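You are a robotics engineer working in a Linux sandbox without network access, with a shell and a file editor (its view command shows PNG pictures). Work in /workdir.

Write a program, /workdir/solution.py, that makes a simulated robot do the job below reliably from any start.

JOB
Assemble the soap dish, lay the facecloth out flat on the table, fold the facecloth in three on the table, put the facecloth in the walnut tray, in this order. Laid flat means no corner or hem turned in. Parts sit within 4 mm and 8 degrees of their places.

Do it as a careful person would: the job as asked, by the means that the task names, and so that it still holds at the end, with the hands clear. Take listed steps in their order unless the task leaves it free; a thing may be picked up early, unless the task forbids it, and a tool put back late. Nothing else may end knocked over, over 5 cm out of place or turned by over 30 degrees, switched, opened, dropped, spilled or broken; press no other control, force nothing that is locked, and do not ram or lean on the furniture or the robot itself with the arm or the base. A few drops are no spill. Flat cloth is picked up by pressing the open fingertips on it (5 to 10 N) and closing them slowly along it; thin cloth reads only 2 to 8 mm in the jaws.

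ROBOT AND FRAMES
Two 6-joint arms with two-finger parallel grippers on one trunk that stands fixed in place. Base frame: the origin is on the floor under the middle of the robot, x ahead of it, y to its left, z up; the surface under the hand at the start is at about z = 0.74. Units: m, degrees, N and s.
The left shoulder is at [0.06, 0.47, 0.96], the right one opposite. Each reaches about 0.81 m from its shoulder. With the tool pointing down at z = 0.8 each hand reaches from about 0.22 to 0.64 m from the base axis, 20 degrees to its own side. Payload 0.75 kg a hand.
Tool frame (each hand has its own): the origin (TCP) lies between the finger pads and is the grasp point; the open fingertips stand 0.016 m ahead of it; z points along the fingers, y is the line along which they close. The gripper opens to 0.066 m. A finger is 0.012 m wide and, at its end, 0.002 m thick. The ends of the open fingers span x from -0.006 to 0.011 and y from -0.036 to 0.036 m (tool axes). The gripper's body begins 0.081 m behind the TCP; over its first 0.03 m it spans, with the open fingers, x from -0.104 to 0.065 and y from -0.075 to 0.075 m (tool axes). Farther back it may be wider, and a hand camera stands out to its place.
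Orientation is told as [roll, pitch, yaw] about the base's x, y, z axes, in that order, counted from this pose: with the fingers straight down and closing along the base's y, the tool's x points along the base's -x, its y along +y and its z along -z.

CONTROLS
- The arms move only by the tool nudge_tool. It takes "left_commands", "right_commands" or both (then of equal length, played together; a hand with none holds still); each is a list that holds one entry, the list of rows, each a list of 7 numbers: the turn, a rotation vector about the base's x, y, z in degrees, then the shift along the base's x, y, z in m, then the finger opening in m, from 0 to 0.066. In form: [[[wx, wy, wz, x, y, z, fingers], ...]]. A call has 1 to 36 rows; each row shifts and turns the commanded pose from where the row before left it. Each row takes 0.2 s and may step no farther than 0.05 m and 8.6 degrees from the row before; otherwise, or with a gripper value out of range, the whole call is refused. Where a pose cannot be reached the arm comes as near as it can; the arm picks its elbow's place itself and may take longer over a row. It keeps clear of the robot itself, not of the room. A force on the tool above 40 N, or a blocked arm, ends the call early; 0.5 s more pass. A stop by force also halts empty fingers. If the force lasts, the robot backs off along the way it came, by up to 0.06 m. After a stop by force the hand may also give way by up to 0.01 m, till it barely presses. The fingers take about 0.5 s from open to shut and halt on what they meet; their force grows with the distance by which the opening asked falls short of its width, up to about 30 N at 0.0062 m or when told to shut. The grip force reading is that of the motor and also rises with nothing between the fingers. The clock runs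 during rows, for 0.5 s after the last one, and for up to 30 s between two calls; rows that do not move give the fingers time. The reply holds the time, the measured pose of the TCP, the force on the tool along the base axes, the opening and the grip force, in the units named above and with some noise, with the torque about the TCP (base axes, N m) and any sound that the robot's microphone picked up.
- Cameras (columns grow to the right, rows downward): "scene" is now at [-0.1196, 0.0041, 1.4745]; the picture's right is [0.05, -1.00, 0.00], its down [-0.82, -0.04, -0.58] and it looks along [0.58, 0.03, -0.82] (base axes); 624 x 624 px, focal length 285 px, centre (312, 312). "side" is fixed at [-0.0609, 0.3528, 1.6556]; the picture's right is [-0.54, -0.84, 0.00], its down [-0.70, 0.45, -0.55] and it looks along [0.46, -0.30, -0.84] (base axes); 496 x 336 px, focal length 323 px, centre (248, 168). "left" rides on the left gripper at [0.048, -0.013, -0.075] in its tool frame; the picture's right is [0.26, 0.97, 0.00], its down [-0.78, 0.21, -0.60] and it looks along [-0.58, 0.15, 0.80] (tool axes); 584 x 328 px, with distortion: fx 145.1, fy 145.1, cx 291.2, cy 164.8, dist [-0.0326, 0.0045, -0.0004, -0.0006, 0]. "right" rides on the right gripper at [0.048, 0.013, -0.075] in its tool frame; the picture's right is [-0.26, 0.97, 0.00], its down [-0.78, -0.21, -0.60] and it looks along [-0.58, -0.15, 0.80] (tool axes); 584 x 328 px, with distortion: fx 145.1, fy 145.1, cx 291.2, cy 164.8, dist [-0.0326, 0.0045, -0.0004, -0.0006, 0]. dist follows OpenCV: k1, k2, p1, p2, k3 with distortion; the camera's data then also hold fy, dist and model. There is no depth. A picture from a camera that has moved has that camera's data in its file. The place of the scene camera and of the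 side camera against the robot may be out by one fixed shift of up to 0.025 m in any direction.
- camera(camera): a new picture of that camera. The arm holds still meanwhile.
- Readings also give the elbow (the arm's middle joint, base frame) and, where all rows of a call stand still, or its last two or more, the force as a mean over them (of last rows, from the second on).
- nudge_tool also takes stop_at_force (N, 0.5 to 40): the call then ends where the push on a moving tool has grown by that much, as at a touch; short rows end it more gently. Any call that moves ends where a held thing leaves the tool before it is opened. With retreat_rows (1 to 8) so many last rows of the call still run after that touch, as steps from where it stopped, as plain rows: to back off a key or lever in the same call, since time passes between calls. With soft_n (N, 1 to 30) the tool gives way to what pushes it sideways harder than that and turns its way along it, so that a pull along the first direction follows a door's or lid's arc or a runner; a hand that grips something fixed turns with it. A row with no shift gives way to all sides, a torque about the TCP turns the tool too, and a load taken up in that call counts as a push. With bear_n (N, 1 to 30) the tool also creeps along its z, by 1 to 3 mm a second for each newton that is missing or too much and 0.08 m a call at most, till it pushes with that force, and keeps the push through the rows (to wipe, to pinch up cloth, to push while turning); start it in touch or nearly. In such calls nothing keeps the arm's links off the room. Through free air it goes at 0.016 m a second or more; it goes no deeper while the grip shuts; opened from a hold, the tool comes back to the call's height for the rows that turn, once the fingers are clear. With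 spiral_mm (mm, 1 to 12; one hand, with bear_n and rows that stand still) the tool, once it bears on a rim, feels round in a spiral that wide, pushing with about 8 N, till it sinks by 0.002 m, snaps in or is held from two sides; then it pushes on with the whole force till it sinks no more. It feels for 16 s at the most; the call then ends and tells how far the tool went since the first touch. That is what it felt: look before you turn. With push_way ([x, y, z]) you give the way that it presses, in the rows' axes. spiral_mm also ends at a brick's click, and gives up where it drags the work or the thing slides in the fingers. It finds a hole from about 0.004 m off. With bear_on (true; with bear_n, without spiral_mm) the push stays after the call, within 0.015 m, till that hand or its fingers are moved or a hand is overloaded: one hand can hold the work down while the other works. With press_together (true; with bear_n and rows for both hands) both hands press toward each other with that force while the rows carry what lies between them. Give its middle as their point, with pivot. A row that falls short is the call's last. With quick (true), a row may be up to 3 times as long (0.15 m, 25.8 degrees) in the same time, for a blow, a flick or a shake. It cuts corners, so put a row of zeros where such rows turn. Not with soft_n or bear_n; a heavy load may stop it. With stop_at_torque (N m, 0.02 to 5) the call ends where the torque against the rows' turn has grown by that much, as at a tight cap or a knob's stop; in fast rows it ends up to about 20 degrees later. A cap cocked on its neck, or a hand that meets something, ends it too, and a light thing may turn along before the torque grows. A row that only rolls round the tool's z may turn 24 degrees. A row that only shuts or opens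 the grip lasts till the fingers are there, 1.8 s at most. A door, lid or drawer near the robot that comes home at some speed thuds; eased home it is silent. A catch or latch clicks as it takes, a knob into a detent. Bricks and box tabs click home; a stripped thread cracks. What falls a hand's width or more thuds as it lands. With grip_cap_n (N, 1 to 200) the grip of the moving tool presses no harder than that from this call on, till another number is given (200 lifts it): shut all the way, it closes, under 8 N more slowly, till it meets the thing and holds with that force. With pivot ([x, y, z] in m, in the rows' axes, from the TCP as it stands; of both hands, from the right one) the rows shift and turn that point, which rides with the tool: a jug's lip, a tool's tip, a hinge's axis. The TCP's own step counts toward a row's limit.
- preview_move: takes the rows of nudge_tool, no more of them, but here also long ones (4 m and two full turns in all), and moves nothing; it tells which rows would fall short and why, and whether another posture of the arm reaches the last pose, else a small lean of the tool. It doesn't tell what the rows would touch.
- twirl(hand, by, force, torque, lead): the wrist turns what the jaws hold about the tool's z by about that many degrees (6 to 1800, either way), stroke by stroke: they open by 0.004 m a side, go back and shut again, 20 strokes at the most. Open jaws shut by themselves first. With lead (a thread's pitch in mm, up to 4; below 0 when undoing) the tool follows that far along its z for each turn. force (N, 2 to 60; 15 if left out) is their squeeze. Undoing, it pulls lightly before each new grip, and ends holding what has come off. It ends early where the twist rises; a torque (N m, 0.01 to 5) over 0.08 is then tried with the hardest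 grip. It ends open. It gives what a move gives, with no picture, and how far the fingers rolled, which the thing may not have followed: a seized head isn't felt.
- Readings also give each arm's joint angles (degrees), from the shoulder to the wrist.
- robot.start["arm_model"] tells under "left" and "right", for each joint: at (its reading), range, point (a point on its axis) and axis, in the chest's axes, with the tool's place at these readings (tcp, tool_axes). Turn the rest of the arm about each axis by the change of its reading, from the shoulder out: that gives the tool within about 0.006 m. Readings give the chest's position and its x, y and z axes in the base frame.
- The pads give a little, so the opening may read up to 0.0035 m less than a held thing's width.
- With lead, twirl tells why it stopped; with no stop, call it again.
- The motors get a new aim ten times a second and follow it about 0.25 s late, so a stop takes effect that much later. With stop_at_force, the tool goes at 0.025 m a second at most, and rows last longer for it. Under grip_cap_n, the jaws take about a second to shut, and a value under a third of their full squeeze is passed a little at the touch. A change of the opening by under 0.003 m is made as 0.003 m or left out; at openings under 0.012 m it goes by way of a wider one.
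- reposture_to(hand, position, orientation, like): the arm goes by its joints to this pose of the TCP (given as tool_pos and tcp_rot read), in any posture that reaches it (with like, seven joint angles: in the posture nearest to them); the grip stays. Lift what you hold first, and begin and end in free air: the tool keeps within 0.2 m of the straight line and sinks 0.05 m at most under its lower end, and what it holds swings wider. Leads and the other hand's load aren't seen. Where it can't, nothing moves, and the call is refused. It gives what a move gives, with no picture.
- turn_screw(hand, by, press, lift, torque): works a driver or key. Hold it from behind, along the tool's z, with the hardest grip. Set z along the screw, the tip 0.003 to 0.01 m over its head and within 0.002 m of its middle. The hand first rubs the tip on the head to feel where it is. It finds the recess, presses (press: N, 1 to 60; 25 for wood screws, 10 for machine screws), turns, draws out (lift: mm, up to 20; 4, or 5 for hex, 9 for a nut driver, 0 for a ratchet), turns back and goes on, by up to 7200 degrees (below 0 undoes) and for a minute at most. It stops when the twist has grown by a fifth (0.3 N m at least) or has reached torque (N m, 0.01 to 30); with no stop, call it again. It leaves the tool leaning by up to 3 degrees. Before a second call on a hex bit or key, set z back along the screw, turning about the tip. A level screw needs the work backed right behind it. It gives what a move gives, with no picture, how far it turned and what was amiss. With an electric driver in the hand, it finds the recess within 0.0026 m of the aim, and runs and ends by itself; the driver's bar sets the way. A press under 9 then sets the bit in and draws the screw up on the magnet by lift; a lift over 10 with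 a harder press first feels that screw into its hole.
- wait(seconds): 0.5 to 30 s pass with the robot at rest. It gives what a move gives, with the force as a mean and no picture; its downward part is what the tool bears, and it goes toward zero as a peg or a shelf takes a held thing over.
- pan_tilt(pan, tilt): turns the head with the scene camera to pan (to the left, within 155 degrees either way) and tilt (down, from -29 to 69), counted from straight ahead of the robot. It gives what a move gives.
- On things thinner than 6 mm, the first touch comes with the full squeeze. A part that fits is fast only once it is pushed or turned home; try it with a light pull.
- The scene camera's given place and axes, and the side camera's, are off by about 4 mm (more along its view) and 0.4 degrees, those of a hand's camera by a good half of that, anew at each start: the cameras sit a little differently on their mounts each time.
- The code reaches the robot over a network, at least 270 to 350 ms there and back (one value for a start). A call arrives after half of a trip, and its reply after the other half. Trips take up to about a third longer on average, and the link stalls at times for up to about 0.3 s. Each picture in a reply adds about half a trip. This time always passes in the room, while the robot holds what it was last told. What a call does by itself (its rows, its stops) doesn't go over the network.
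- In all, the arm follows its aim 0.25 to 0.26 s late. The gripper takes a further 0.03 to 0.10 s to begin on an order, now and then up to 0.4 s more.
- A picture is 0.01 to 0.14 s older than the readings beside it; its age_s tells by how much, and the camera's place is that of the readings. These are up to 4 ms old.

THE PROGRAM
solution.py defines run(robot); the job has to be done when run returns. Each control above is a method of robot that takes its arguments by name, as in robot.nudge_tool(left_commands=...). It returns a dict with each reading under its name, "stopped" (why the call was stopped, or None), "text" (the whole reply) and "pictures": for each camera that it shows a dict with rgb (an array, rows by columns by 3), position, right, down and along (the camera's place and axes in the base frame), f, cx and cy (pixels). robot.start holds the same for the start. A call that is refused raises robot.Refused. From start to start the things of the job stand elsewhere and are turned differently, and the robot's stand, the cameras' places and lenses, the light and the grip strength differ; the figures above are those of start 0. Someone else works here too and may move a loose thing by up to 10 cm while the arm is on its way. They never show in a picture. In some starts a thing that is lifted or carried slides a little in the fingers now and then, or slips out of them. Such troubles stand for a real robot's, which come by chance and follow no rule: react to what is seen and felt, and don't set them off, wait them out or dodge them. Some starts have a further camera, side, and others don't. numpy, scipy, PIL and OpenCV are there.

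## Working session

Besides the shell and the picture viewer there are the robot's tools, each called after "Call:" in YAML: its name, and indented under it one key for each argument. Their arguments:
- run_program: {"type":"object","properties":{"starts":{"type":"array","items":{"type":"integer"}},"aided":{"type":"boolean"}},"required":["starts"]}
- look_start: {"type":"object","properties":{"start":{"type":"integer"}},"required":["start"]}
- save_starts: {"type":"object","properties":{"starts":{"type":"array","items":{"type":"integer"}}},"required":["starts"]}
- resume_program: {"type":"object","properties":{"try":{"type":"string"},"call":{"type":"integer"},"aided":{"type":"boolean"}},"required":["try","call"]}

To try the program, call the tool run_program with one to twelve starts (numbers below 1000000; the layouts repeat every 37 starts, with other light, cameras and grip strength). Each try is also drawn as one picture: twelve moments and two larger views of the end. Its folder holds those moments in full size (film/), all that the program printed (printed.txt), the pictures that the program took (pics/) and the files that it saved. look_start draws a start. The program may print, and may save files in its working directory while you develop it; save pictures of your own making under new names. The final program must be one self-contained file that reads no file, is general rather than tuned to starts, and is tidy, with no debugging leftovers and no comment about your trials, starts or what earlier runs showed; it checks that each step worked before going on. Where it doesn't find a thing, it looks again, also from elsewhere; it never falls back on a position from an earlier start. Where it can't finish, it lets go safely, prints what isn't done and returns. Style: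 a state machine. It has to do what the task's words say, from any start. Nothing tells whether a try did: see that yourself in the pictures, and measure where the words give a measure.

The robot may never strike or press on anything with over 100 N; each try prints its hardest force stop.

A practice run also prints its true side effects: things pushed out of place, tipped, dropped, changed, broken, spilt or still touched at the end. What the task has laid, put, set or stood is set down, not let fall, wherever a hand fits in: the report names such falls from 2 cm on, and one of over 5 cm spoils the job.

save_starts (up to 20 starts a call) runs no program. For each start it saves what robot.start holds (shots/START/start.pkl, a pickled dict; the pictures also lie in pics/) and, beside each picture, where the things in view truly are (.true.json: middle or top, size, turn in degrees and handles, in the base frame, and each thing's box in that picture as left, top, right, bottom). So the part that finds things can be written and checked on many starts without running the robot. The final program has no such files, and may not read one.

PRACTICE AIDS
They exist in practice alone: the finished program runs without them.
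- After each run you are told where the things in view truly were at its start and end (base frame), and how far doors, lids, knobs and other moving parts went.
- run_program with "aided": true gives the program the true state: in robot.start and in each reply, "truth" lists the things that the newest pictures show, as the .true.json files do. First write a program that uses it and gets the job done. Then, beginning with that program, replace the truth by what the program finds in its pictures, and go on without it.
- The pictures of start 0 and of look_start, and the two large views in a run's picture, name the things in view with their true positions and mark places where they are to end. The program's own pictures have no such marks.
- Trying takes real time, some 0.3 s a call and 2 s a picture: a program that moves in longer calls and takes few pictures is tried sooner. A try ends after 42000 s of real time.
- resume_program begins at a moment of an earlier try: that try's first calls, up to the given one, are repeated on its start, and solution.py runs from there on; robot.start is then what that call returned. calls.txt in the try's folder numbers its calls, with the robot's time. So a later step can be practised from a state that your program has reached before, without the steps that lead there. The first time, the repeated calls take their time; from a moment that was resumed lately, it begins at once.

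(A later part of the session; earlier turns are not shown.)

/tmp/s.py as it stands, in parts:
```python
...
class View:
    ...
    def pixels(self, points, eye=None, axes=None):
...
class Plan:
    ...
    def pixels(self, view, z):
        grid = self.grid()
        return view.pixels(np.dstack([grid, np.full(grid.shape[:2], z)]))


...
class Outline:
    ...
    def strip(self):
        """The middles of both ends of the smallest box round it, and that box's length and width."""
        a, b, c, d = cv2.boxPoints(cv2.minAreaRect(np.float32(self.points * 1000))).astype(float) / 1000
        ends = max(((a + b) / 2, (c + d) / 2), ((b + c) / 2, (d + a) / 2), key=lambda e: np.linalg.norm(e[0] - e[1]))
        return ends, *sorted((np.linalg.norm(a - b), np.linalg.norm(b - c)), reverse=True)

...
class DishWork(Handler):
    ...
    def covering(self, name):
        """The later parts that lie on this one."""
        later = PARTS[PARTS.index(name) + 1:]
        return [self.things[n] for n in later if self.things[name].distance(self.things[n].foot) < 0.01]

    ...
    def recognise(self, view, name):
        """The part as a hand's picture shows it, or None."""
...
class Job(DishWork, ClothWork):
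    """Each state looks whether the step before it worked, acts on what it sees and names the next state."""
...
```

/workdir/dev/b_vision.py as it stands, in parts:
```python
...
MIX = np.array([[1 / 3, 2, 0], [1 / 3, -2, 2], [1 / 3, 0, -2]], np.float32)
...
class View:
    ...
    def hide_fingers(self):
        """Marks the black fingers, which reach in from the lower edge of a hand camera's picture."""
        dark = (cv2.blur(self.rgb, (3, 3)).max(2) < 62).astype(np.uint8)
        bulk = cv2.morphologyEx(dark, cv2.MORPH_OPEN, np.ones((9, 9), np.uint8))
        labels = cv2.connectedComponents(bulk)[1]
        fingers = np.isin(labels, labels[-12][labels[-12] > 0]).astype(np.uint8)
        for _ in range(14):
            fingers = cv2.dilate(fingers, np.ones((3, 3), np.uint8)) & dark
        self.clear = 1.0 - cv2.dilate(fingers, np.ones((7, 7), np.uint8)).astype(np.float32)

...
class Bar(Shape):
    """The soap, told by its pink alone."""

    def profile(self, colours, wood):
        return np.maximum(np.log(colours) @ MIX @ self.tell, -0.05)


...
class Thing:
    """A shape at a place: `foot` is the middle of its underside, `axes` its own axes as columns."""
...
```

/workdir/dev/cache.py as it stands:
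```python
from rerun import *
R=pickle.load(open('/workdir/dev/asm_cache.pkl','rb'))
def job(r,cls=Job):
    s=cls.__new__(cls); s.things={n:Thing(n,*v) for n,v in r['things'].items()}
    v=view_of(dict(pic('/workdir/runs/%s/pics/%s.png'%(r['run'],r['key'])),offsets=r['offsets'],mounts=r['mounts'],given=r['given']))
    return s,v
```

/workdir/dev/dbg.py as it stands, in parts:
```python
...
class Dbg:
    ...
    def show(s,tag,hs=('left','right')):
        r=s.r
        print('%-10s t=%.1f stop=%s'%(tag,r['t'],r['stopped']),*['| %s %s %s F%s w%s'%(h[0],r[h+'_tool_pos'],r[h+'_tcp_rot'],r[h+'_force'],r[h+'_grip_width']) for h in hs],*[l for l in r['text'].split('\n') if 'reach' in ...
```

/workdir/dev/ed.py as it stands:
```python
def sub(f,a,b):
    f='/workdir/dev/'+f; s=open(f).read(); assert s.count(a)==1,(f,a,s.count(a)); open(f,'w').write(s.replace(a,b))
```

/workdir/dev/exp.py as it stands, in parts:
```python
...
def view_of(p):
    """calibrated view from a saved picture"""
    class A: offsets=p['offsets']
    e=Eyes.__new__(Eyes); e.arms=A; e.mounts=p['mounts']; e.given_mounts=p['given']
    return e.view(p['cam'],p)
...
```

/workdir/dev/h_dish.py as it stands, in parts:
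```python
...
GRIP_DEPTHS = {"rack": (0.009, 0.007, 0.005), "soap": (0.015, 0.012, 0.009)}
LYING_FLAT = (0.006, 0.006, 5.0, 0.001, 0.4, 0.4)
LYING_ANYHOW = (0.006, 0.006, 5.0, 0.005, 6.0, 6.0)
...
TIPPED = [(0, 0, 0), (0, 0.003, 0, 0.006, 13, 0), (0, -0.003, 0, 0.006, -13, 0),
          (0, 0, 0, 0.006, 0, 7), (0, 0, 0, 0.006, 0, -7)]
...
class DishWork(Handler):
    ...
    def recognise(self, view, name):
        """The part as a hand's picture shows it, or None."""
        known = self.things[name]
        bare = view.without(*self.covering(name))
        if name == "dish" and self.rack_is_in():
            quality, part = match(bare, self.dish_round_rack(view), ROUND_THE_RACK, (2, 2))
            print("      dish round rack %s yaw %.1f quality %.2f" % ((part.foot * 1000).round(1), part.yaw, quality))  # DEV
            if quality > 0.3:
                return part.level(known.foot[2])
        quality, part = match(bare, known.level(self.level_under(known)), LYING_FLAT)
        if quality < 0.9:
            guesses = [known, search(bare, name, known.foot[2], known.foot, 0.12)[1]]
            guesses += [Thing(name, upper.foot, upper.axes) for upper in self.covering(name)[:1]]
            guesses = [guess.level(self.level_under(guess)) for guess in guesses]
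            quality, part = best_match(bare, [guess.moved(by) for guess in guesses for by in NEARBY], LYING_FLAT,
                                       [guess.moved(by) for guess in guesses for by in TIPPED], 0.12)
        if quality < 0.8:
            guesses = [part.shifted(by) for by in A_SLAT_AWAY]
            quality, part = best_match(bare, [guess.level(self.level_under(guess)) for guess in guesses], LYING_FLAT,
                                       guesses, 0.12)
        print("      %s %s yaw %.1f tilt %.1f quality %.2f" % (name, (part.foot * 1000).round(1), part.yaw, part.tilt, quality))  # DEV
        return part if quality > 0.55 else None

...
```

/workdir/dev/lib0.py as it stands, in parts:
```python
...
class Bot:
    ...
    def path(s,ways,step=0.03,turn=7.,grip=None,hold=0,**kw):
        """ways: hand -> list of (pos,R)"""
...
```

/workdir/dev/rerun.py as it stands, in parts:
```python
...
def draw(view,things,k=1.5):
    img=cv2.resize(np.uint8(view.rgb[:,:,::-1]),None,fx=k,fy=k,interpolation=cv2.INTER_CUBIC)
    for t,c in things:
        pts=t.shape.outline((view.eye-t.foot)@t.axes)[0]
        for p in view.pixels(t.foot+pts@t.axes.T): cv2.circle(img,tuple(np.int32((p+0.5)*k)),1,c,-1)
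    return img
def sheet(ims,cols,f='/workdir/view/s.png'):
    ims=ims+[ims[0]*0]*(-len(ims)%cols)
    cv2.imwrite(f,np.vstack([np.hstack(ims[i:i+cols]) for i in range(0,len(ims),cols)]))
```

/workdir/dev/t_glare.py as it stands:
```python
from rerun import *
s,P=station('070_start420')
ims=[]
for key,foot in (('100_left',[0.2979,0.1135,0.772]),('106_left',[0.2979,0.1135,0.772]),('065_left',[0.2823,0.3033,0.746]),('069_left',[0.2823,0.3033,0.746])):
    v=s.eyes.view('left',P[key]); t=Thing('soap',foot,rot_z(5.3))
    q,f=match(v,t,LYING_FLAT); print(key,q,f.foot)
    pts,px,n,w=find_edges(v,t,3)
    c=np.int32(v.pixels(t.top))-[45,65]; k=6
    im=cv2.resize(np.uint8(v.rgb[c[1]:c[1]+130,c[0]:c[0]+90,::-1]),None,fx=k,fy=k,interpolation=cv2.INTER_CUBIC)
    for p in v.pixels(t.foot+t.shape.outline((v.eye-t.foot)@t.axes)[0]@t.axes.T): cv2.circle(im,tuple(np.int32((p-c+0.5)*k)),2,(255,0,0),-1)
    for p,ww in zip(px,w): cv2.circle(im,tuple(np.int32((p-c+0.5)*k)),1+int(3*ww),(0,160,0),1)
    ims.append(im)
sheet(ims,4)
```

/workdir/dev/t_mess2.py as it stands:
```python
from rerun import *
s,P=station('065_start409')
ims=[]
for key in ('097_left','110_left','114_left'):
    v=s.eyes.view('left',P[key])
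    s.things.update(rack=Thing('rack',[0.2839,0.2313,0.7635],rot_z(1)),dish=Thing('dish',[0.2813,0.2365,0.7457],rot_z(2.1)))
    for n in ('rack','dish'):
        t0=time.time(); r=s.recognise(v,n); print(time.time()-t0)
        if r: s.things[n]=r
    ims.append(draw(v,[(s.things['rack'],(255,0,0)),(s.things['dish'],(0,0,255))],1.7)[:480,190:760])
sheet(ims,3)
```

View /workdir/view/s.png

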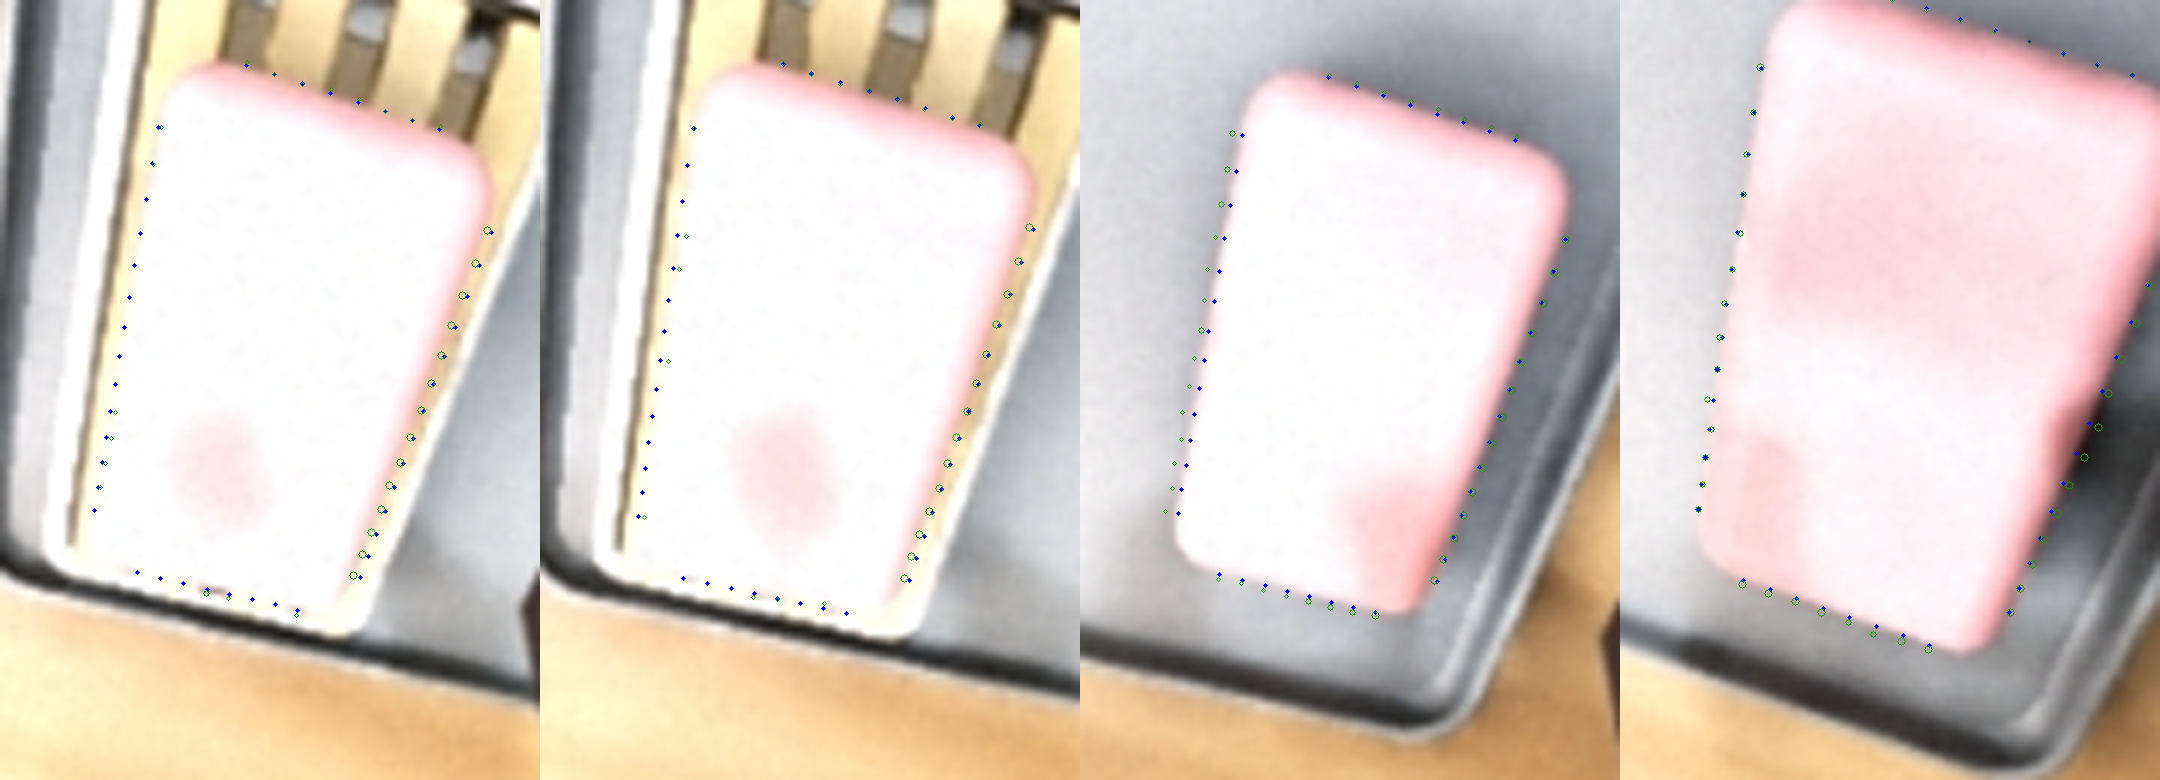

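```bash
cd /workdir/dev && cat > t_gain.py <<'E'
from cache import *
import io,contextlib,multiprocessing as mp
cv2.setNumThreads(1)
def one(a):
    r,g=a
    p=dict(pic('/workdir/runs/%s/pics/%s.png'%(r['run'],r['key'])),offsets=r['offsets'],mounts=r['mounts'],given=r['given'])
    s=Job.__new__(Job); s.things={n:Thing(n,*v) for n,v in r['things'].items()}
    p['rgb']=np.clip(p['rgb']*g,0,255); v=view_of(p)
    with contextlib.redirect_stdout(io.StringIO()) as o: t=s.recognise(v,r['name'])
    kind=r['name']+('+' if (s.covering(r['name']) or r['res'][0][2]>0.749) else '')
    return kind,g,(np.linalg.norm(t.foot-r['res'][0])*1000 if t else np.inf),float(o.getvalue().split()[-1]),r['run'][-3:]+'/'+r['key'][:3]
if __name__=='__main__':
    X=[r for r in R if r['kind']=='rec' and r['res'] and r['run'][-3:] not in('407','409','420','331','270') and (len(sys.argv)<3 or r['name'] in sys.argv[2])]
    G=[float(g) for g in sys.argv[1].split(',')]
    with mp.Pool(2) as p: O=p.map(one,[(r,g) for r in X for g in G],8)
    for kind in sorted({o[0] for o in O}):
        for g in G:
            Y=[o for o in O if o[:2]==(kind,g)]; d=np.array([o[2] for o in Y]); q=np.array([o[3] for o in Y])
            print(kind,g,len(Y),'none',(d==np.inf).sum(),'>2mm',((d>2)&(d<np.inf)).sum(),'median %.2f p90 %.2f  q10 %.2f q50 %.2f'%(np.median(d),np.percentile(np.minimum(d,99),90),*np.percentile(q,[10,50])),[o[4] for o in Y if o[2]>2][:5])
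E
OMP_NUM_THREADS=1 python3 t_gain.py 0.65,1.0,1.3,1.6
python3 - <<'E'
import sys; sys.path.insert(0,'/workdir/dev')
from ed import sub
sub('b_vision.py','''    """The soap, told by its pink alone."""

    def profile(self, colours, wood):
        return np.maximum(np.log(colours) @ MIX @ self.tell, -0.05)
''','''    """The soap, told by its pink, or by the white to which glare burns it."""

    def profile(self, colours, wood):
        burnt = np.clip((colours.min(-1) - 240) / 24, 0, 1)
        return np.maximum(np.log(colours) @ MIX @ self.tell, -0.05) + 0.18 * burnt
''')
E
echo; OMP_NUM_THREADS=1 python3 t_gain.py 1.0,1.3,1.6 soap; python3 t_glare.py
```

```text
dish 0.65 55 none 0 >2mm 0 median 0.04 p90 0.16  q10 0.99 q50 1.00 []
dish 1.0 55 none 0 >2mm 0 median 0.00 p90 0.00  q10 0.99 q50 1.00 []
dish 1.3 55 none 0 >2mm 0 median 0.28 p90 0.67  q10 0.96 q50 1.00 []
dish 1.6 55 none 0 >2mm 4 median 0.67 p90 1.14  q10 0.67 q50 0.93 ['244/023', '256/023', '319/023', '417/023']
dish+ 0.65 110 none 0 >2mm 0 median 0.00 p90 0.01  q10 0.79 q50 0.97 []
dish+ 1.0 110 none 0 >2mm 0 median 0.00 p90 0.00  q10 0.81 q50 0.97 []
dish+ 1.3 110 none 0 >2mm 0 median 0.09 p90 0.40  q10 0.76 q50 0.97 []
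dish+ 1.6 110 none 0 >2mm 13 median 0.34 p90 7.28  q10 0.48 q50 0.89 ['236/061', '236/096', '238/062', '244/062', '244/097']
rack 0.65 110 none 0 >2mm 1 median 0.11 p90 0.31  q10 0.98 q50 0.99 ['418/030']
rack 1.0 110 none 0 >2mm 0 median 0.00 p90 0.00  q10 0.97 q50 0.99 []
rack 1.3 110 none 0 >2mm 0 median 0.08 p90 0.49  q10 0.95 q50 0.99 []
rack 1.6 110 none 0 >2mm 4 median 0.77 p90 1.53  q10 0.80 q50 0.95 ['241/026', '259/026', '268/027', '340/026']
rack+ 0.65 110 none 0 >2mm 1 median 0.09 p90 0.34  q10 0.96 q50 0.99 ['249/097']
rack+ 1.0 110 none 0 >2mm 0 median 0.00 p90 0.00  q10 0.94 q50 0.99 []
rack+ 1.3 110 none 0 >2mm 9 median 0.12 p90 1.07  q10 0.88 q50 0.97 ['240/113', '249/097', '254/061', '254/096', '266/097']
rack+ 1.6 110 none 0 >2mm 29 median 1.01 p90 3.72  q10 0.74 q50 0.87 ['238/097', '240/113', '241/097', '244/062', '244/097']
soap 0.65 111 none 3 >2mm 3 median 0.05 p90 0.87  q10 0.92 q50 1.00 ['242/066', '242/070', '243/070', '252/069', '264/068']
soap 1.0 111 none 0 >2mm 0 median 0.00 p90 0.00  q10 0.92 q50 1.00 []
soap 1.3 111 none 2 >2mm 15 median 0.15 p90 3.14  q10 0.88 q50 0.98 ['236/065', '238/066', '240/082', '243/066', '246/066']
soap 1.6 111 none 7 >2mm 37 median 0.75 p90 5.58  q10 0.61 q50 0.91 ['236/065', '238/066', '239/066', '240/082', '241/066']
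soap+ 0.65 60 none 0 >2mm 3 median 0.01 p90 0.32  q10 0.88 q50 1.00 ['257/066', '311/064', '417/114']
soap+ 1.0 60 none 0 >2mm 0 median 0.00 p90 0.00  q10 0.88 q50 1.00 []
soap+ 1.3 60 none 5 >2mm 12 median 0.34 p90 4.81  q10 0.61 q50 0.88 ['240/113', '241/097', '244/066', '244/097', '246/100']
soap+ 1.6 60 none 37 >2mm 18 median inf p90 99.00  q10 0.24 q50 0.51 ['236/096', '237/066', '237/097', '238/097', '239/110']

soap 1.0 111 none 0 >2mm 0 median 0.00 p90 0.00  q10 0.92 q50 1.00 []
soap 1.3 111 none 2 >2mm 14 median 0.15 p90 2.44  q10 0.88 q50 0.99 ['236/065', '238/066', '240/082', '243/066', '246/066']
soap 1.6 111 none 7 >2mm 28 median 0.57 p90 4.98  q10 0.74 q50 0.95 ['236/065', '238/066', '239/066', '240/082', '243/066']
soap+ 1.0 60 none 0 >2mm 1 median 0.00 p90 0.02  q10 0.88 q50 1.00 ['417/114']
soap+ 1.3 60 none 0 >2mm 9 median 0.34 p90 3.89  q10 0.83 q50 0.91 ['236/096', '240/113', '244/066', '244/097', '254/096']
soap+ 1.6 60 none 2 >2mm 36 median 3.36 p90 7.67  q10 0.66 q50 0.88 ['236/096', '237/066', '238/097', '239/114', '240/113']
100_left 0.9395871277629715 [0.298 0.113 0.771]
106_left 0.9443862256930047 [0.298 0.114 0.771]
065_left 0.7847078095391853 [0.282 0.303 0.746]
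069_left 0.8794552407313868 [0.283 0.304 0.747]
```

```bash
cd /workdir/dev && cat > t_gain2.py <<'E'
from cache import *
want={('236','065'):1.3,('238','066'):1.3,('240','082'):1.3,('236','096'):1.3,('240','113'):1.3,('244','097'):1.3,('242','066'):0.65,('243','070'):0.65,('417','114'):1.0,('254','096'):1.3}
ims=[]
for r in R:
    k=(r['run'][-3:],r['key'][:3])
    if r['kind']=='rec' and r['name']=='soap' and k in want:
        p=dict(pic('/workdir/runs/%s/pics/%s.png'%(r['run'],r['key'])),offsets=r['offsets'],mounts=r['mounts'],given=r['given'])
        s=Job.__new__(Job); s.things={n:Thing(n,*v) for n,v in r['things'].items()}
        p['rgb']=np.clip(p['rgb']*want[k],0,255); v=view_of(p); print(k,(r['res'][0]*1000).round(1),(s.things['soap'].foot*1000).round(1),end=''); t=s.recognise(v,'soap')
        old=Thing('soap',*r['res']); c=np.int32((v.pixels(old.top)+0.5)*3)
        v2=copy.copy(v); v2.rgb=v.rgb*(0.5+0.5*v.clear[...,None])
        im=draw(v2,[(old,(0,160,0))]+([(t,(255,0,0))] if t else []),3); im=cv2.getRectSubPix(im,(380,480),tuple(map(float,c))); cv2.putText(im,'%s %s x%s'%(*k,want[k]),(5,20),0,0.7,(0,0,255),2); ims.append(im)
sheet(ims,5)
E
python3 t_gain2.py
```

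```text
('236', '065') [320.6 309.6 746.5] [321.7 311.2 746. ]      soap [320.  309.4 748.9] yaw 7.8 tilt 1.1 quality 0.88
('236', '096') [287.3 113.9 771.6] [287.5 114.  772.2]      soap [287.3 117.8 772. ] yaw -3.9 tilt 14.1 quality 0.88
('238', '066') [315.  397.6 746.7] [317.4 399.6 746. ]      soap [314.6 400.4 751.2] yaw -2.1 tilt 12.2 quality 0.88
('240', '082') [243.6 249.3 746.6] [245.4 251.6 746. ]      soap [242.8 249.  749.5] yaw 6.9 tilt 0.9 quality 0.88
('240', '113') [269.6  60.1 772.4] [269.9  59.8 773.1]      soap [269.3  64.  774.4] yaw 7.2 tilt 14.6 quality 0.88
('242', '066') [269.6 324.9 749. ] [271.9 326.  746. ]      soap [270.5 324.3 746.2] yaw -1.1 tilt 0.0 quality 0.93
('243', '070') [291.9 417.4 746.5] [291.9 417.3 746.7]      soap [291.2 417.5 746. ] yaw 7.8 tilt 0.0 quality 0.52
('244', '097') [275.  227.5 772.2] [275.3 227.6 774.4]      soap [275.3 231.2 775.7] yaw -5.1 tilt 13.4 quality 0.88
('254', '096') [318.9 143.7 771.6] [319.3 144.6 772.2]      soap [318.2 147.7 773.5] yaw 2.6 tilt 14.4 quality 0.88
('417', '114') [313.4 250.7 772.4] [313.1 251.7 772.7]      soap [313.2 254.1 773.6] yaw -2.3 tilt 13.0 quality 0.88
```

View /workdir/view/s.png

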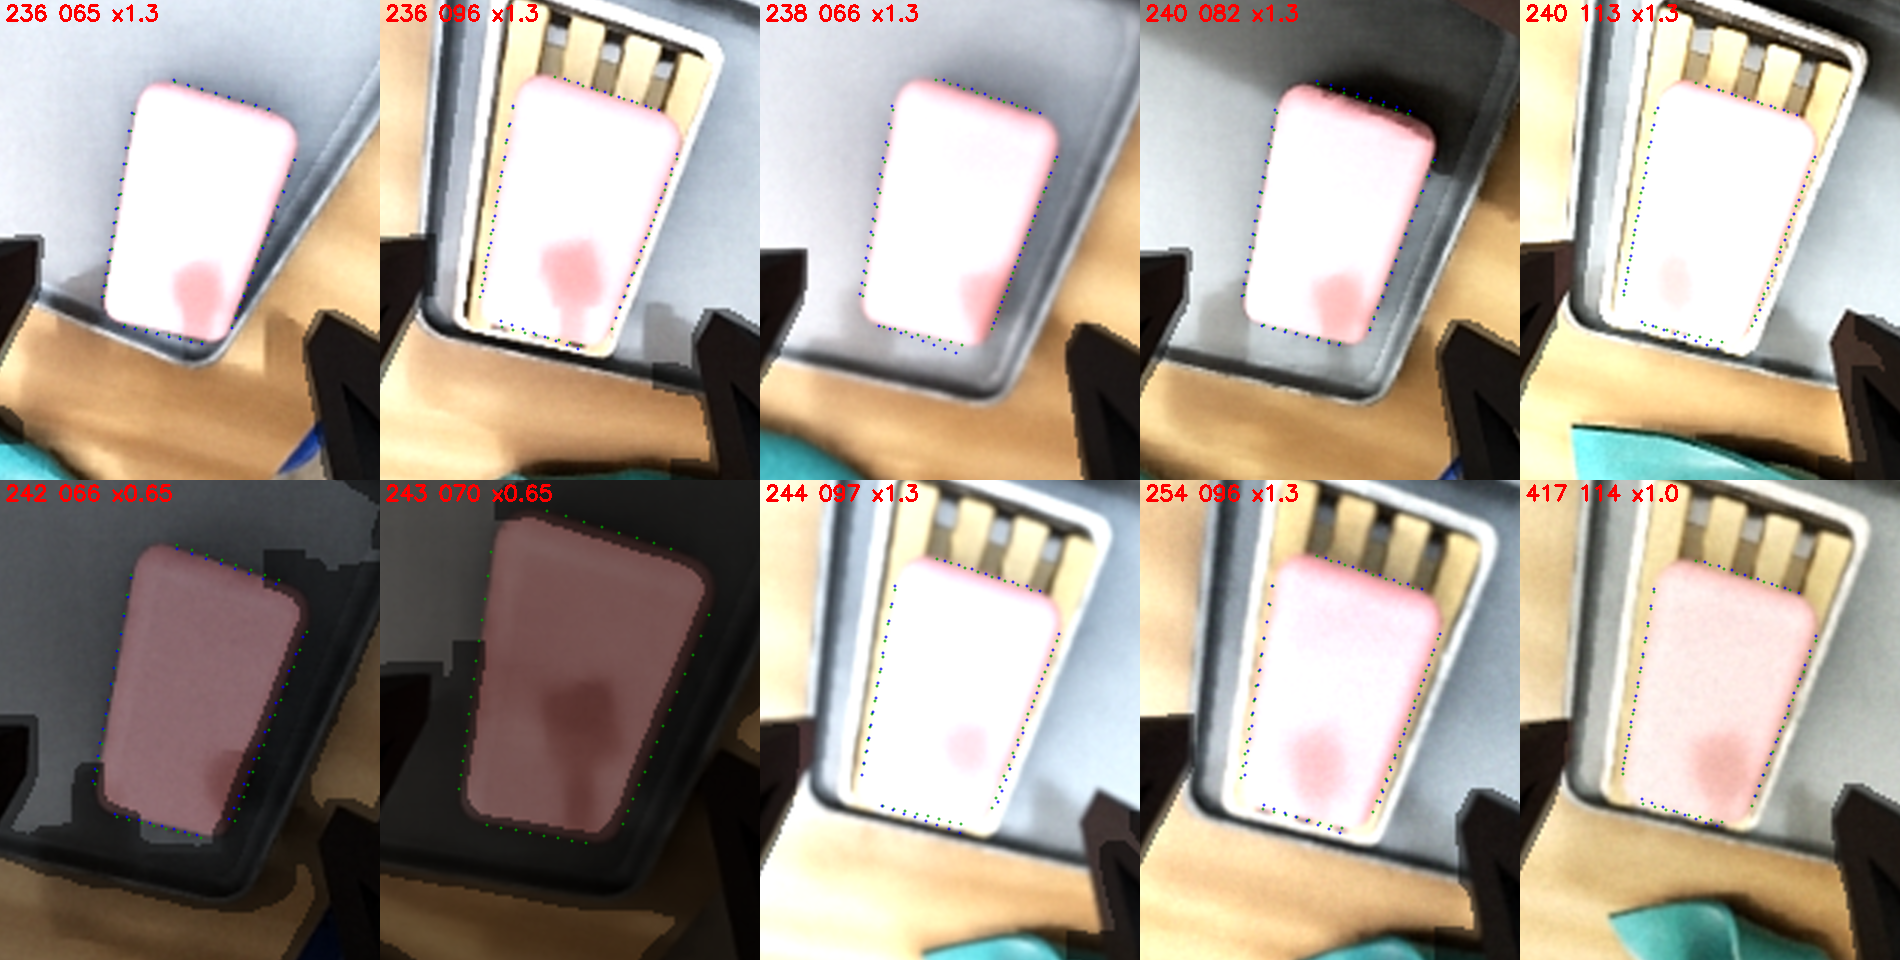

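```bash
cd /workdir/dev && python3 - <<'E'
import sys; sys.path.insert(0,'/workdir/dev')
from ed import sub
sub('b_vision.py','''        dark = (cv2.blur(self.rgb, (3, 3)).max(2) < 62).astype(np.uint8)
''','''        dark = (cv2.blur(self.rgb, (3, 3)).max(2) < 62).astype(np.uint8)
        dark[:int(0.3 * len(dark))] = 0
''')
sub('h_dish.py','''for by in TIPPED], 0.12)''','''for by in TIPPED], TILT_DOUBT[name])''')
sub('h_dish.py','''                                       guesses, 0.12)''','''                                       guesses, TILT_DOUBT[name])''')
sub('h_dish.py','''LYING_FLAT = (''','''TILT_DOUBT = {"dish": 0.2, "rack": 0.12, "soap": 0.25}              # how much better a tipped part has to fit
LYING_FLAT = (''')
E
OMP_NUM_THREADS=1 python3 t_gain.py 0.65,1.0,1.3; python3 t_mess2.py
```

```text
dish 0.65 55 none 0 >2mm 0 median 0.04 p90 0.11  q10 0.99 q50 1.00 []
dish 1.0 55 none 0 >2mm 0 median 0.00 p90 0.00  q10 0.99 q50 1.00 []
dish 1.3 55 none 0 >2mm 0 median 0.28 p90 0.67  q10 0.96 q50 1.00 []
dish+ 0.65 110 none 0 >2mm 0 median 0.00 p90 0.01  q10 0.79 q50 0.97 []
dish+ 1.0 110 none 0 >2mm 0 median 0.00 p90 0.00  q10 0.81 q50 0.97 []
dish+ 1.3 110 none 0 >2mm 0 median 0.09 p90 0.40  q10 0.76 q50 0.97 []
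rack 0.65 110 none 0 >2mm 0 median 0.10 p90 0.29  q10 0.97 q50 0.99 []
rack 1.0 110 none 0 >2mm 0 median 0.00 p90 0.00  q10 0.97 q50 0.99 []
rack 1.3 110 none 0 >2mm 0 median 0.08 p90 0.49  q10 0.95 q50 0.99 []
rack+ 0.65 110 none 0 >2mm 1 median 0.09 p90 0.34  q10 0.96 q50 0.99 ['249/097']
rack+ 1.0 110 none 0 >2mm 0 median 0.00 p90 0.00  q10 0.94 q50 0.99 []
rack+ 1.3 110 none 0 >2mm 9 median 0.12 p90 1.07  q10 0.88 q50 0.97 ['240/113', '249/097', '254/061', '254/096', '266/097']
soap 0.65 111 none 0 >2mm 3 median 0.05 p90 0.63  q10 0.92 q50 1.00 ['242/066', '243/070', '411/066']
soap 1.0 111 none 0 >2mm 2 median 0.00 p90 0.00  q10 0.92 q50 1.00 ['242/066', '411/066']
soap 1.3 111 none 2 >2mm 8 median 0.15 p90 0.65  q10 0.82 q50 0.99 ['238/066', '242/066', '246/066', '247/064', '311/077']
soap+ 0.65 60 none 0 >2mm 6 median 0.01 p90 0.68  q10 0.81 q50 1.00 ['237/066', '244/066', '257/066', '258/065', '311/064']
soap+ 1.0 60 none 0 >2mm 5 median 0.00 p90 0.32  q10 0.75 q50 1.00 ['237/066', '244/066', '257/066', '311/064', '340/082']
soap+ 1.3 60 none 0 >2mm 9 median 0.34 p90 3.59  q10 0.72 q50 0.91 ['237/066', '256/108', '257/066', '267/096', '311/064']
      rack [282.8 227.1 762. ] yaw 0.7 tilt 32.5 quality 0.88
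0.595003604888916
      dish [287.5 265.5 746. ] yaw 1.0 tilt 0.0 quality 1.00
0.4861481189727783
      rack [282.9 227.2 761.6] yaw 0.7 tilt 32.3 quality 0.88
0.5942935943603516
      dish [276.2 217.4 745.9] yaw 1.8 tilt 0.0 quality 0.94
0.5498521327972412
      rack [283.  227.  762.1] yaw 0.7 tilt 32.5 quality 0.87
0.5997686386108398
      dish [287.6 265.4 746. ] yaw 0.9 tilt 0.0 quality 1.00
0.48606038093566895
```

```bash
cd /workdir/dev && cat > t_gain2.py <<'E'
from cache import *
import io,contextlib
ims=[]; g=1.3
for r in R:
    k=(r['run'][-3:],r['key'][:3])
    if r['kind']=='rec' and r['res'] and r['name'] in('rack','soap') and r['res'][0][2]>(0.749 if r['name']=='rack' else 0.765) and k[0] not in('407','409','420','331','270'):
        p=dict(pic('/workdir/runs/%s/pics/%s.png'%(r['run'],r['key'])),offsets=r['offsets'],mounts=r['mounts'],given=r['given'])
        s=Job.__new__(Job); s.things={n:Thing(n,*v) for n,v in r['things'].items()}
        p['rgb']=np.clip(p['rgb']*g,0,255); v=view_of(p)
        with contextlib.redirect_stdout(io.StringIO()) as o: t=s.recognise(v,r['name'])
        old=Thing(r['name'],*r['res'])
        if np.linalg.norm(t.foot-old.foot)<0.002: continue
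        print(k,(old.foot*1000).round(1),o.getvalue().strip())
        c=np.int32((v.pixels(old.top)+0.5)*2.5)
        im=draw(v,[(old,(0,160,0))]+([(t,(255,0,0))] if t else []),2.5); im=cv2.getRectSubPix(im,(360,480),tuple(map(float,c))); cv2.putText(im,'%s %s %s'%(*k,r['name']),(5,20),0,0.7,(0,0,255),2); ims.append(im)
sheet(ims[:15],5)
E
python3 t_gain2.py
```

```text
('240', '113') [270.1  60.6 752.8] rack [268.7  56.8 756.6] yaw 6.9 tilt 11.1 quality 0.88
('249', '097') [258.  186.1 753.3] rack [256.6 182.  754. ] yaw 4.7 tilt 10.9 quality 0.84
('254', '061') [318.1 145.6 751.6] rack [318.4 144.5 753.3] yaw 1.8 tilt 3.4 quality 0.88
('254', '096') [318.2 145.5 751.5] rack [316.1 142.4 751.2] yaw 1.3 tilt 11.1 quality 0.88
('256', '108') [286.5 242.8 788.5] soap [284.6 241.6 792.5] yaw -2.2 tilt 7.3 quality 0.55
('266', '097') [327.8 188.6 751.5] rack [328.1 189.5 754.3] yaw 0.8 tilt 2.5 quality 0.82
('267', '096') [259.7 148.1 772. ] soap [260.5 148.7 768.2] yaw -5.1 tilt 3.3 quality 0.75
('267', '096') [259.  148.7 751.6] rack [259.6 149.  754.9] yaw -4.6 tilt 1.2 quality 0.87
('268', '111') [299.3 196.8 751.9] rack [299.6 197.3 754.4] yaw 5.8 tilt 1.4 quality 0.88
('319', '097') [315.  196.1 772. ] soap [296.5 199.7 771.9] yaw -2.8 tilt 0.0 quality 0.64
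('319', '097') [314.3 195.9 751.6] rack [313.  192.8 756.7] yaw -2.6 tilt 9.7 quality 0.88
('329', '110') [299.5 123.5 780.5] soap [308.  127.6 771.6] yaw -2.1 tilt 0.0 quality 0.64
('341', '061') [261.6 148.  751.9] rack [260.4 149.  754.1] yaw -4.4 tilt 4.7 quality 0.85
('416', '120') [299.6 197.2 781.6] soap [308.5 202.  771.9] yaw 5.1 tilt 0.0 quality 0.68
```

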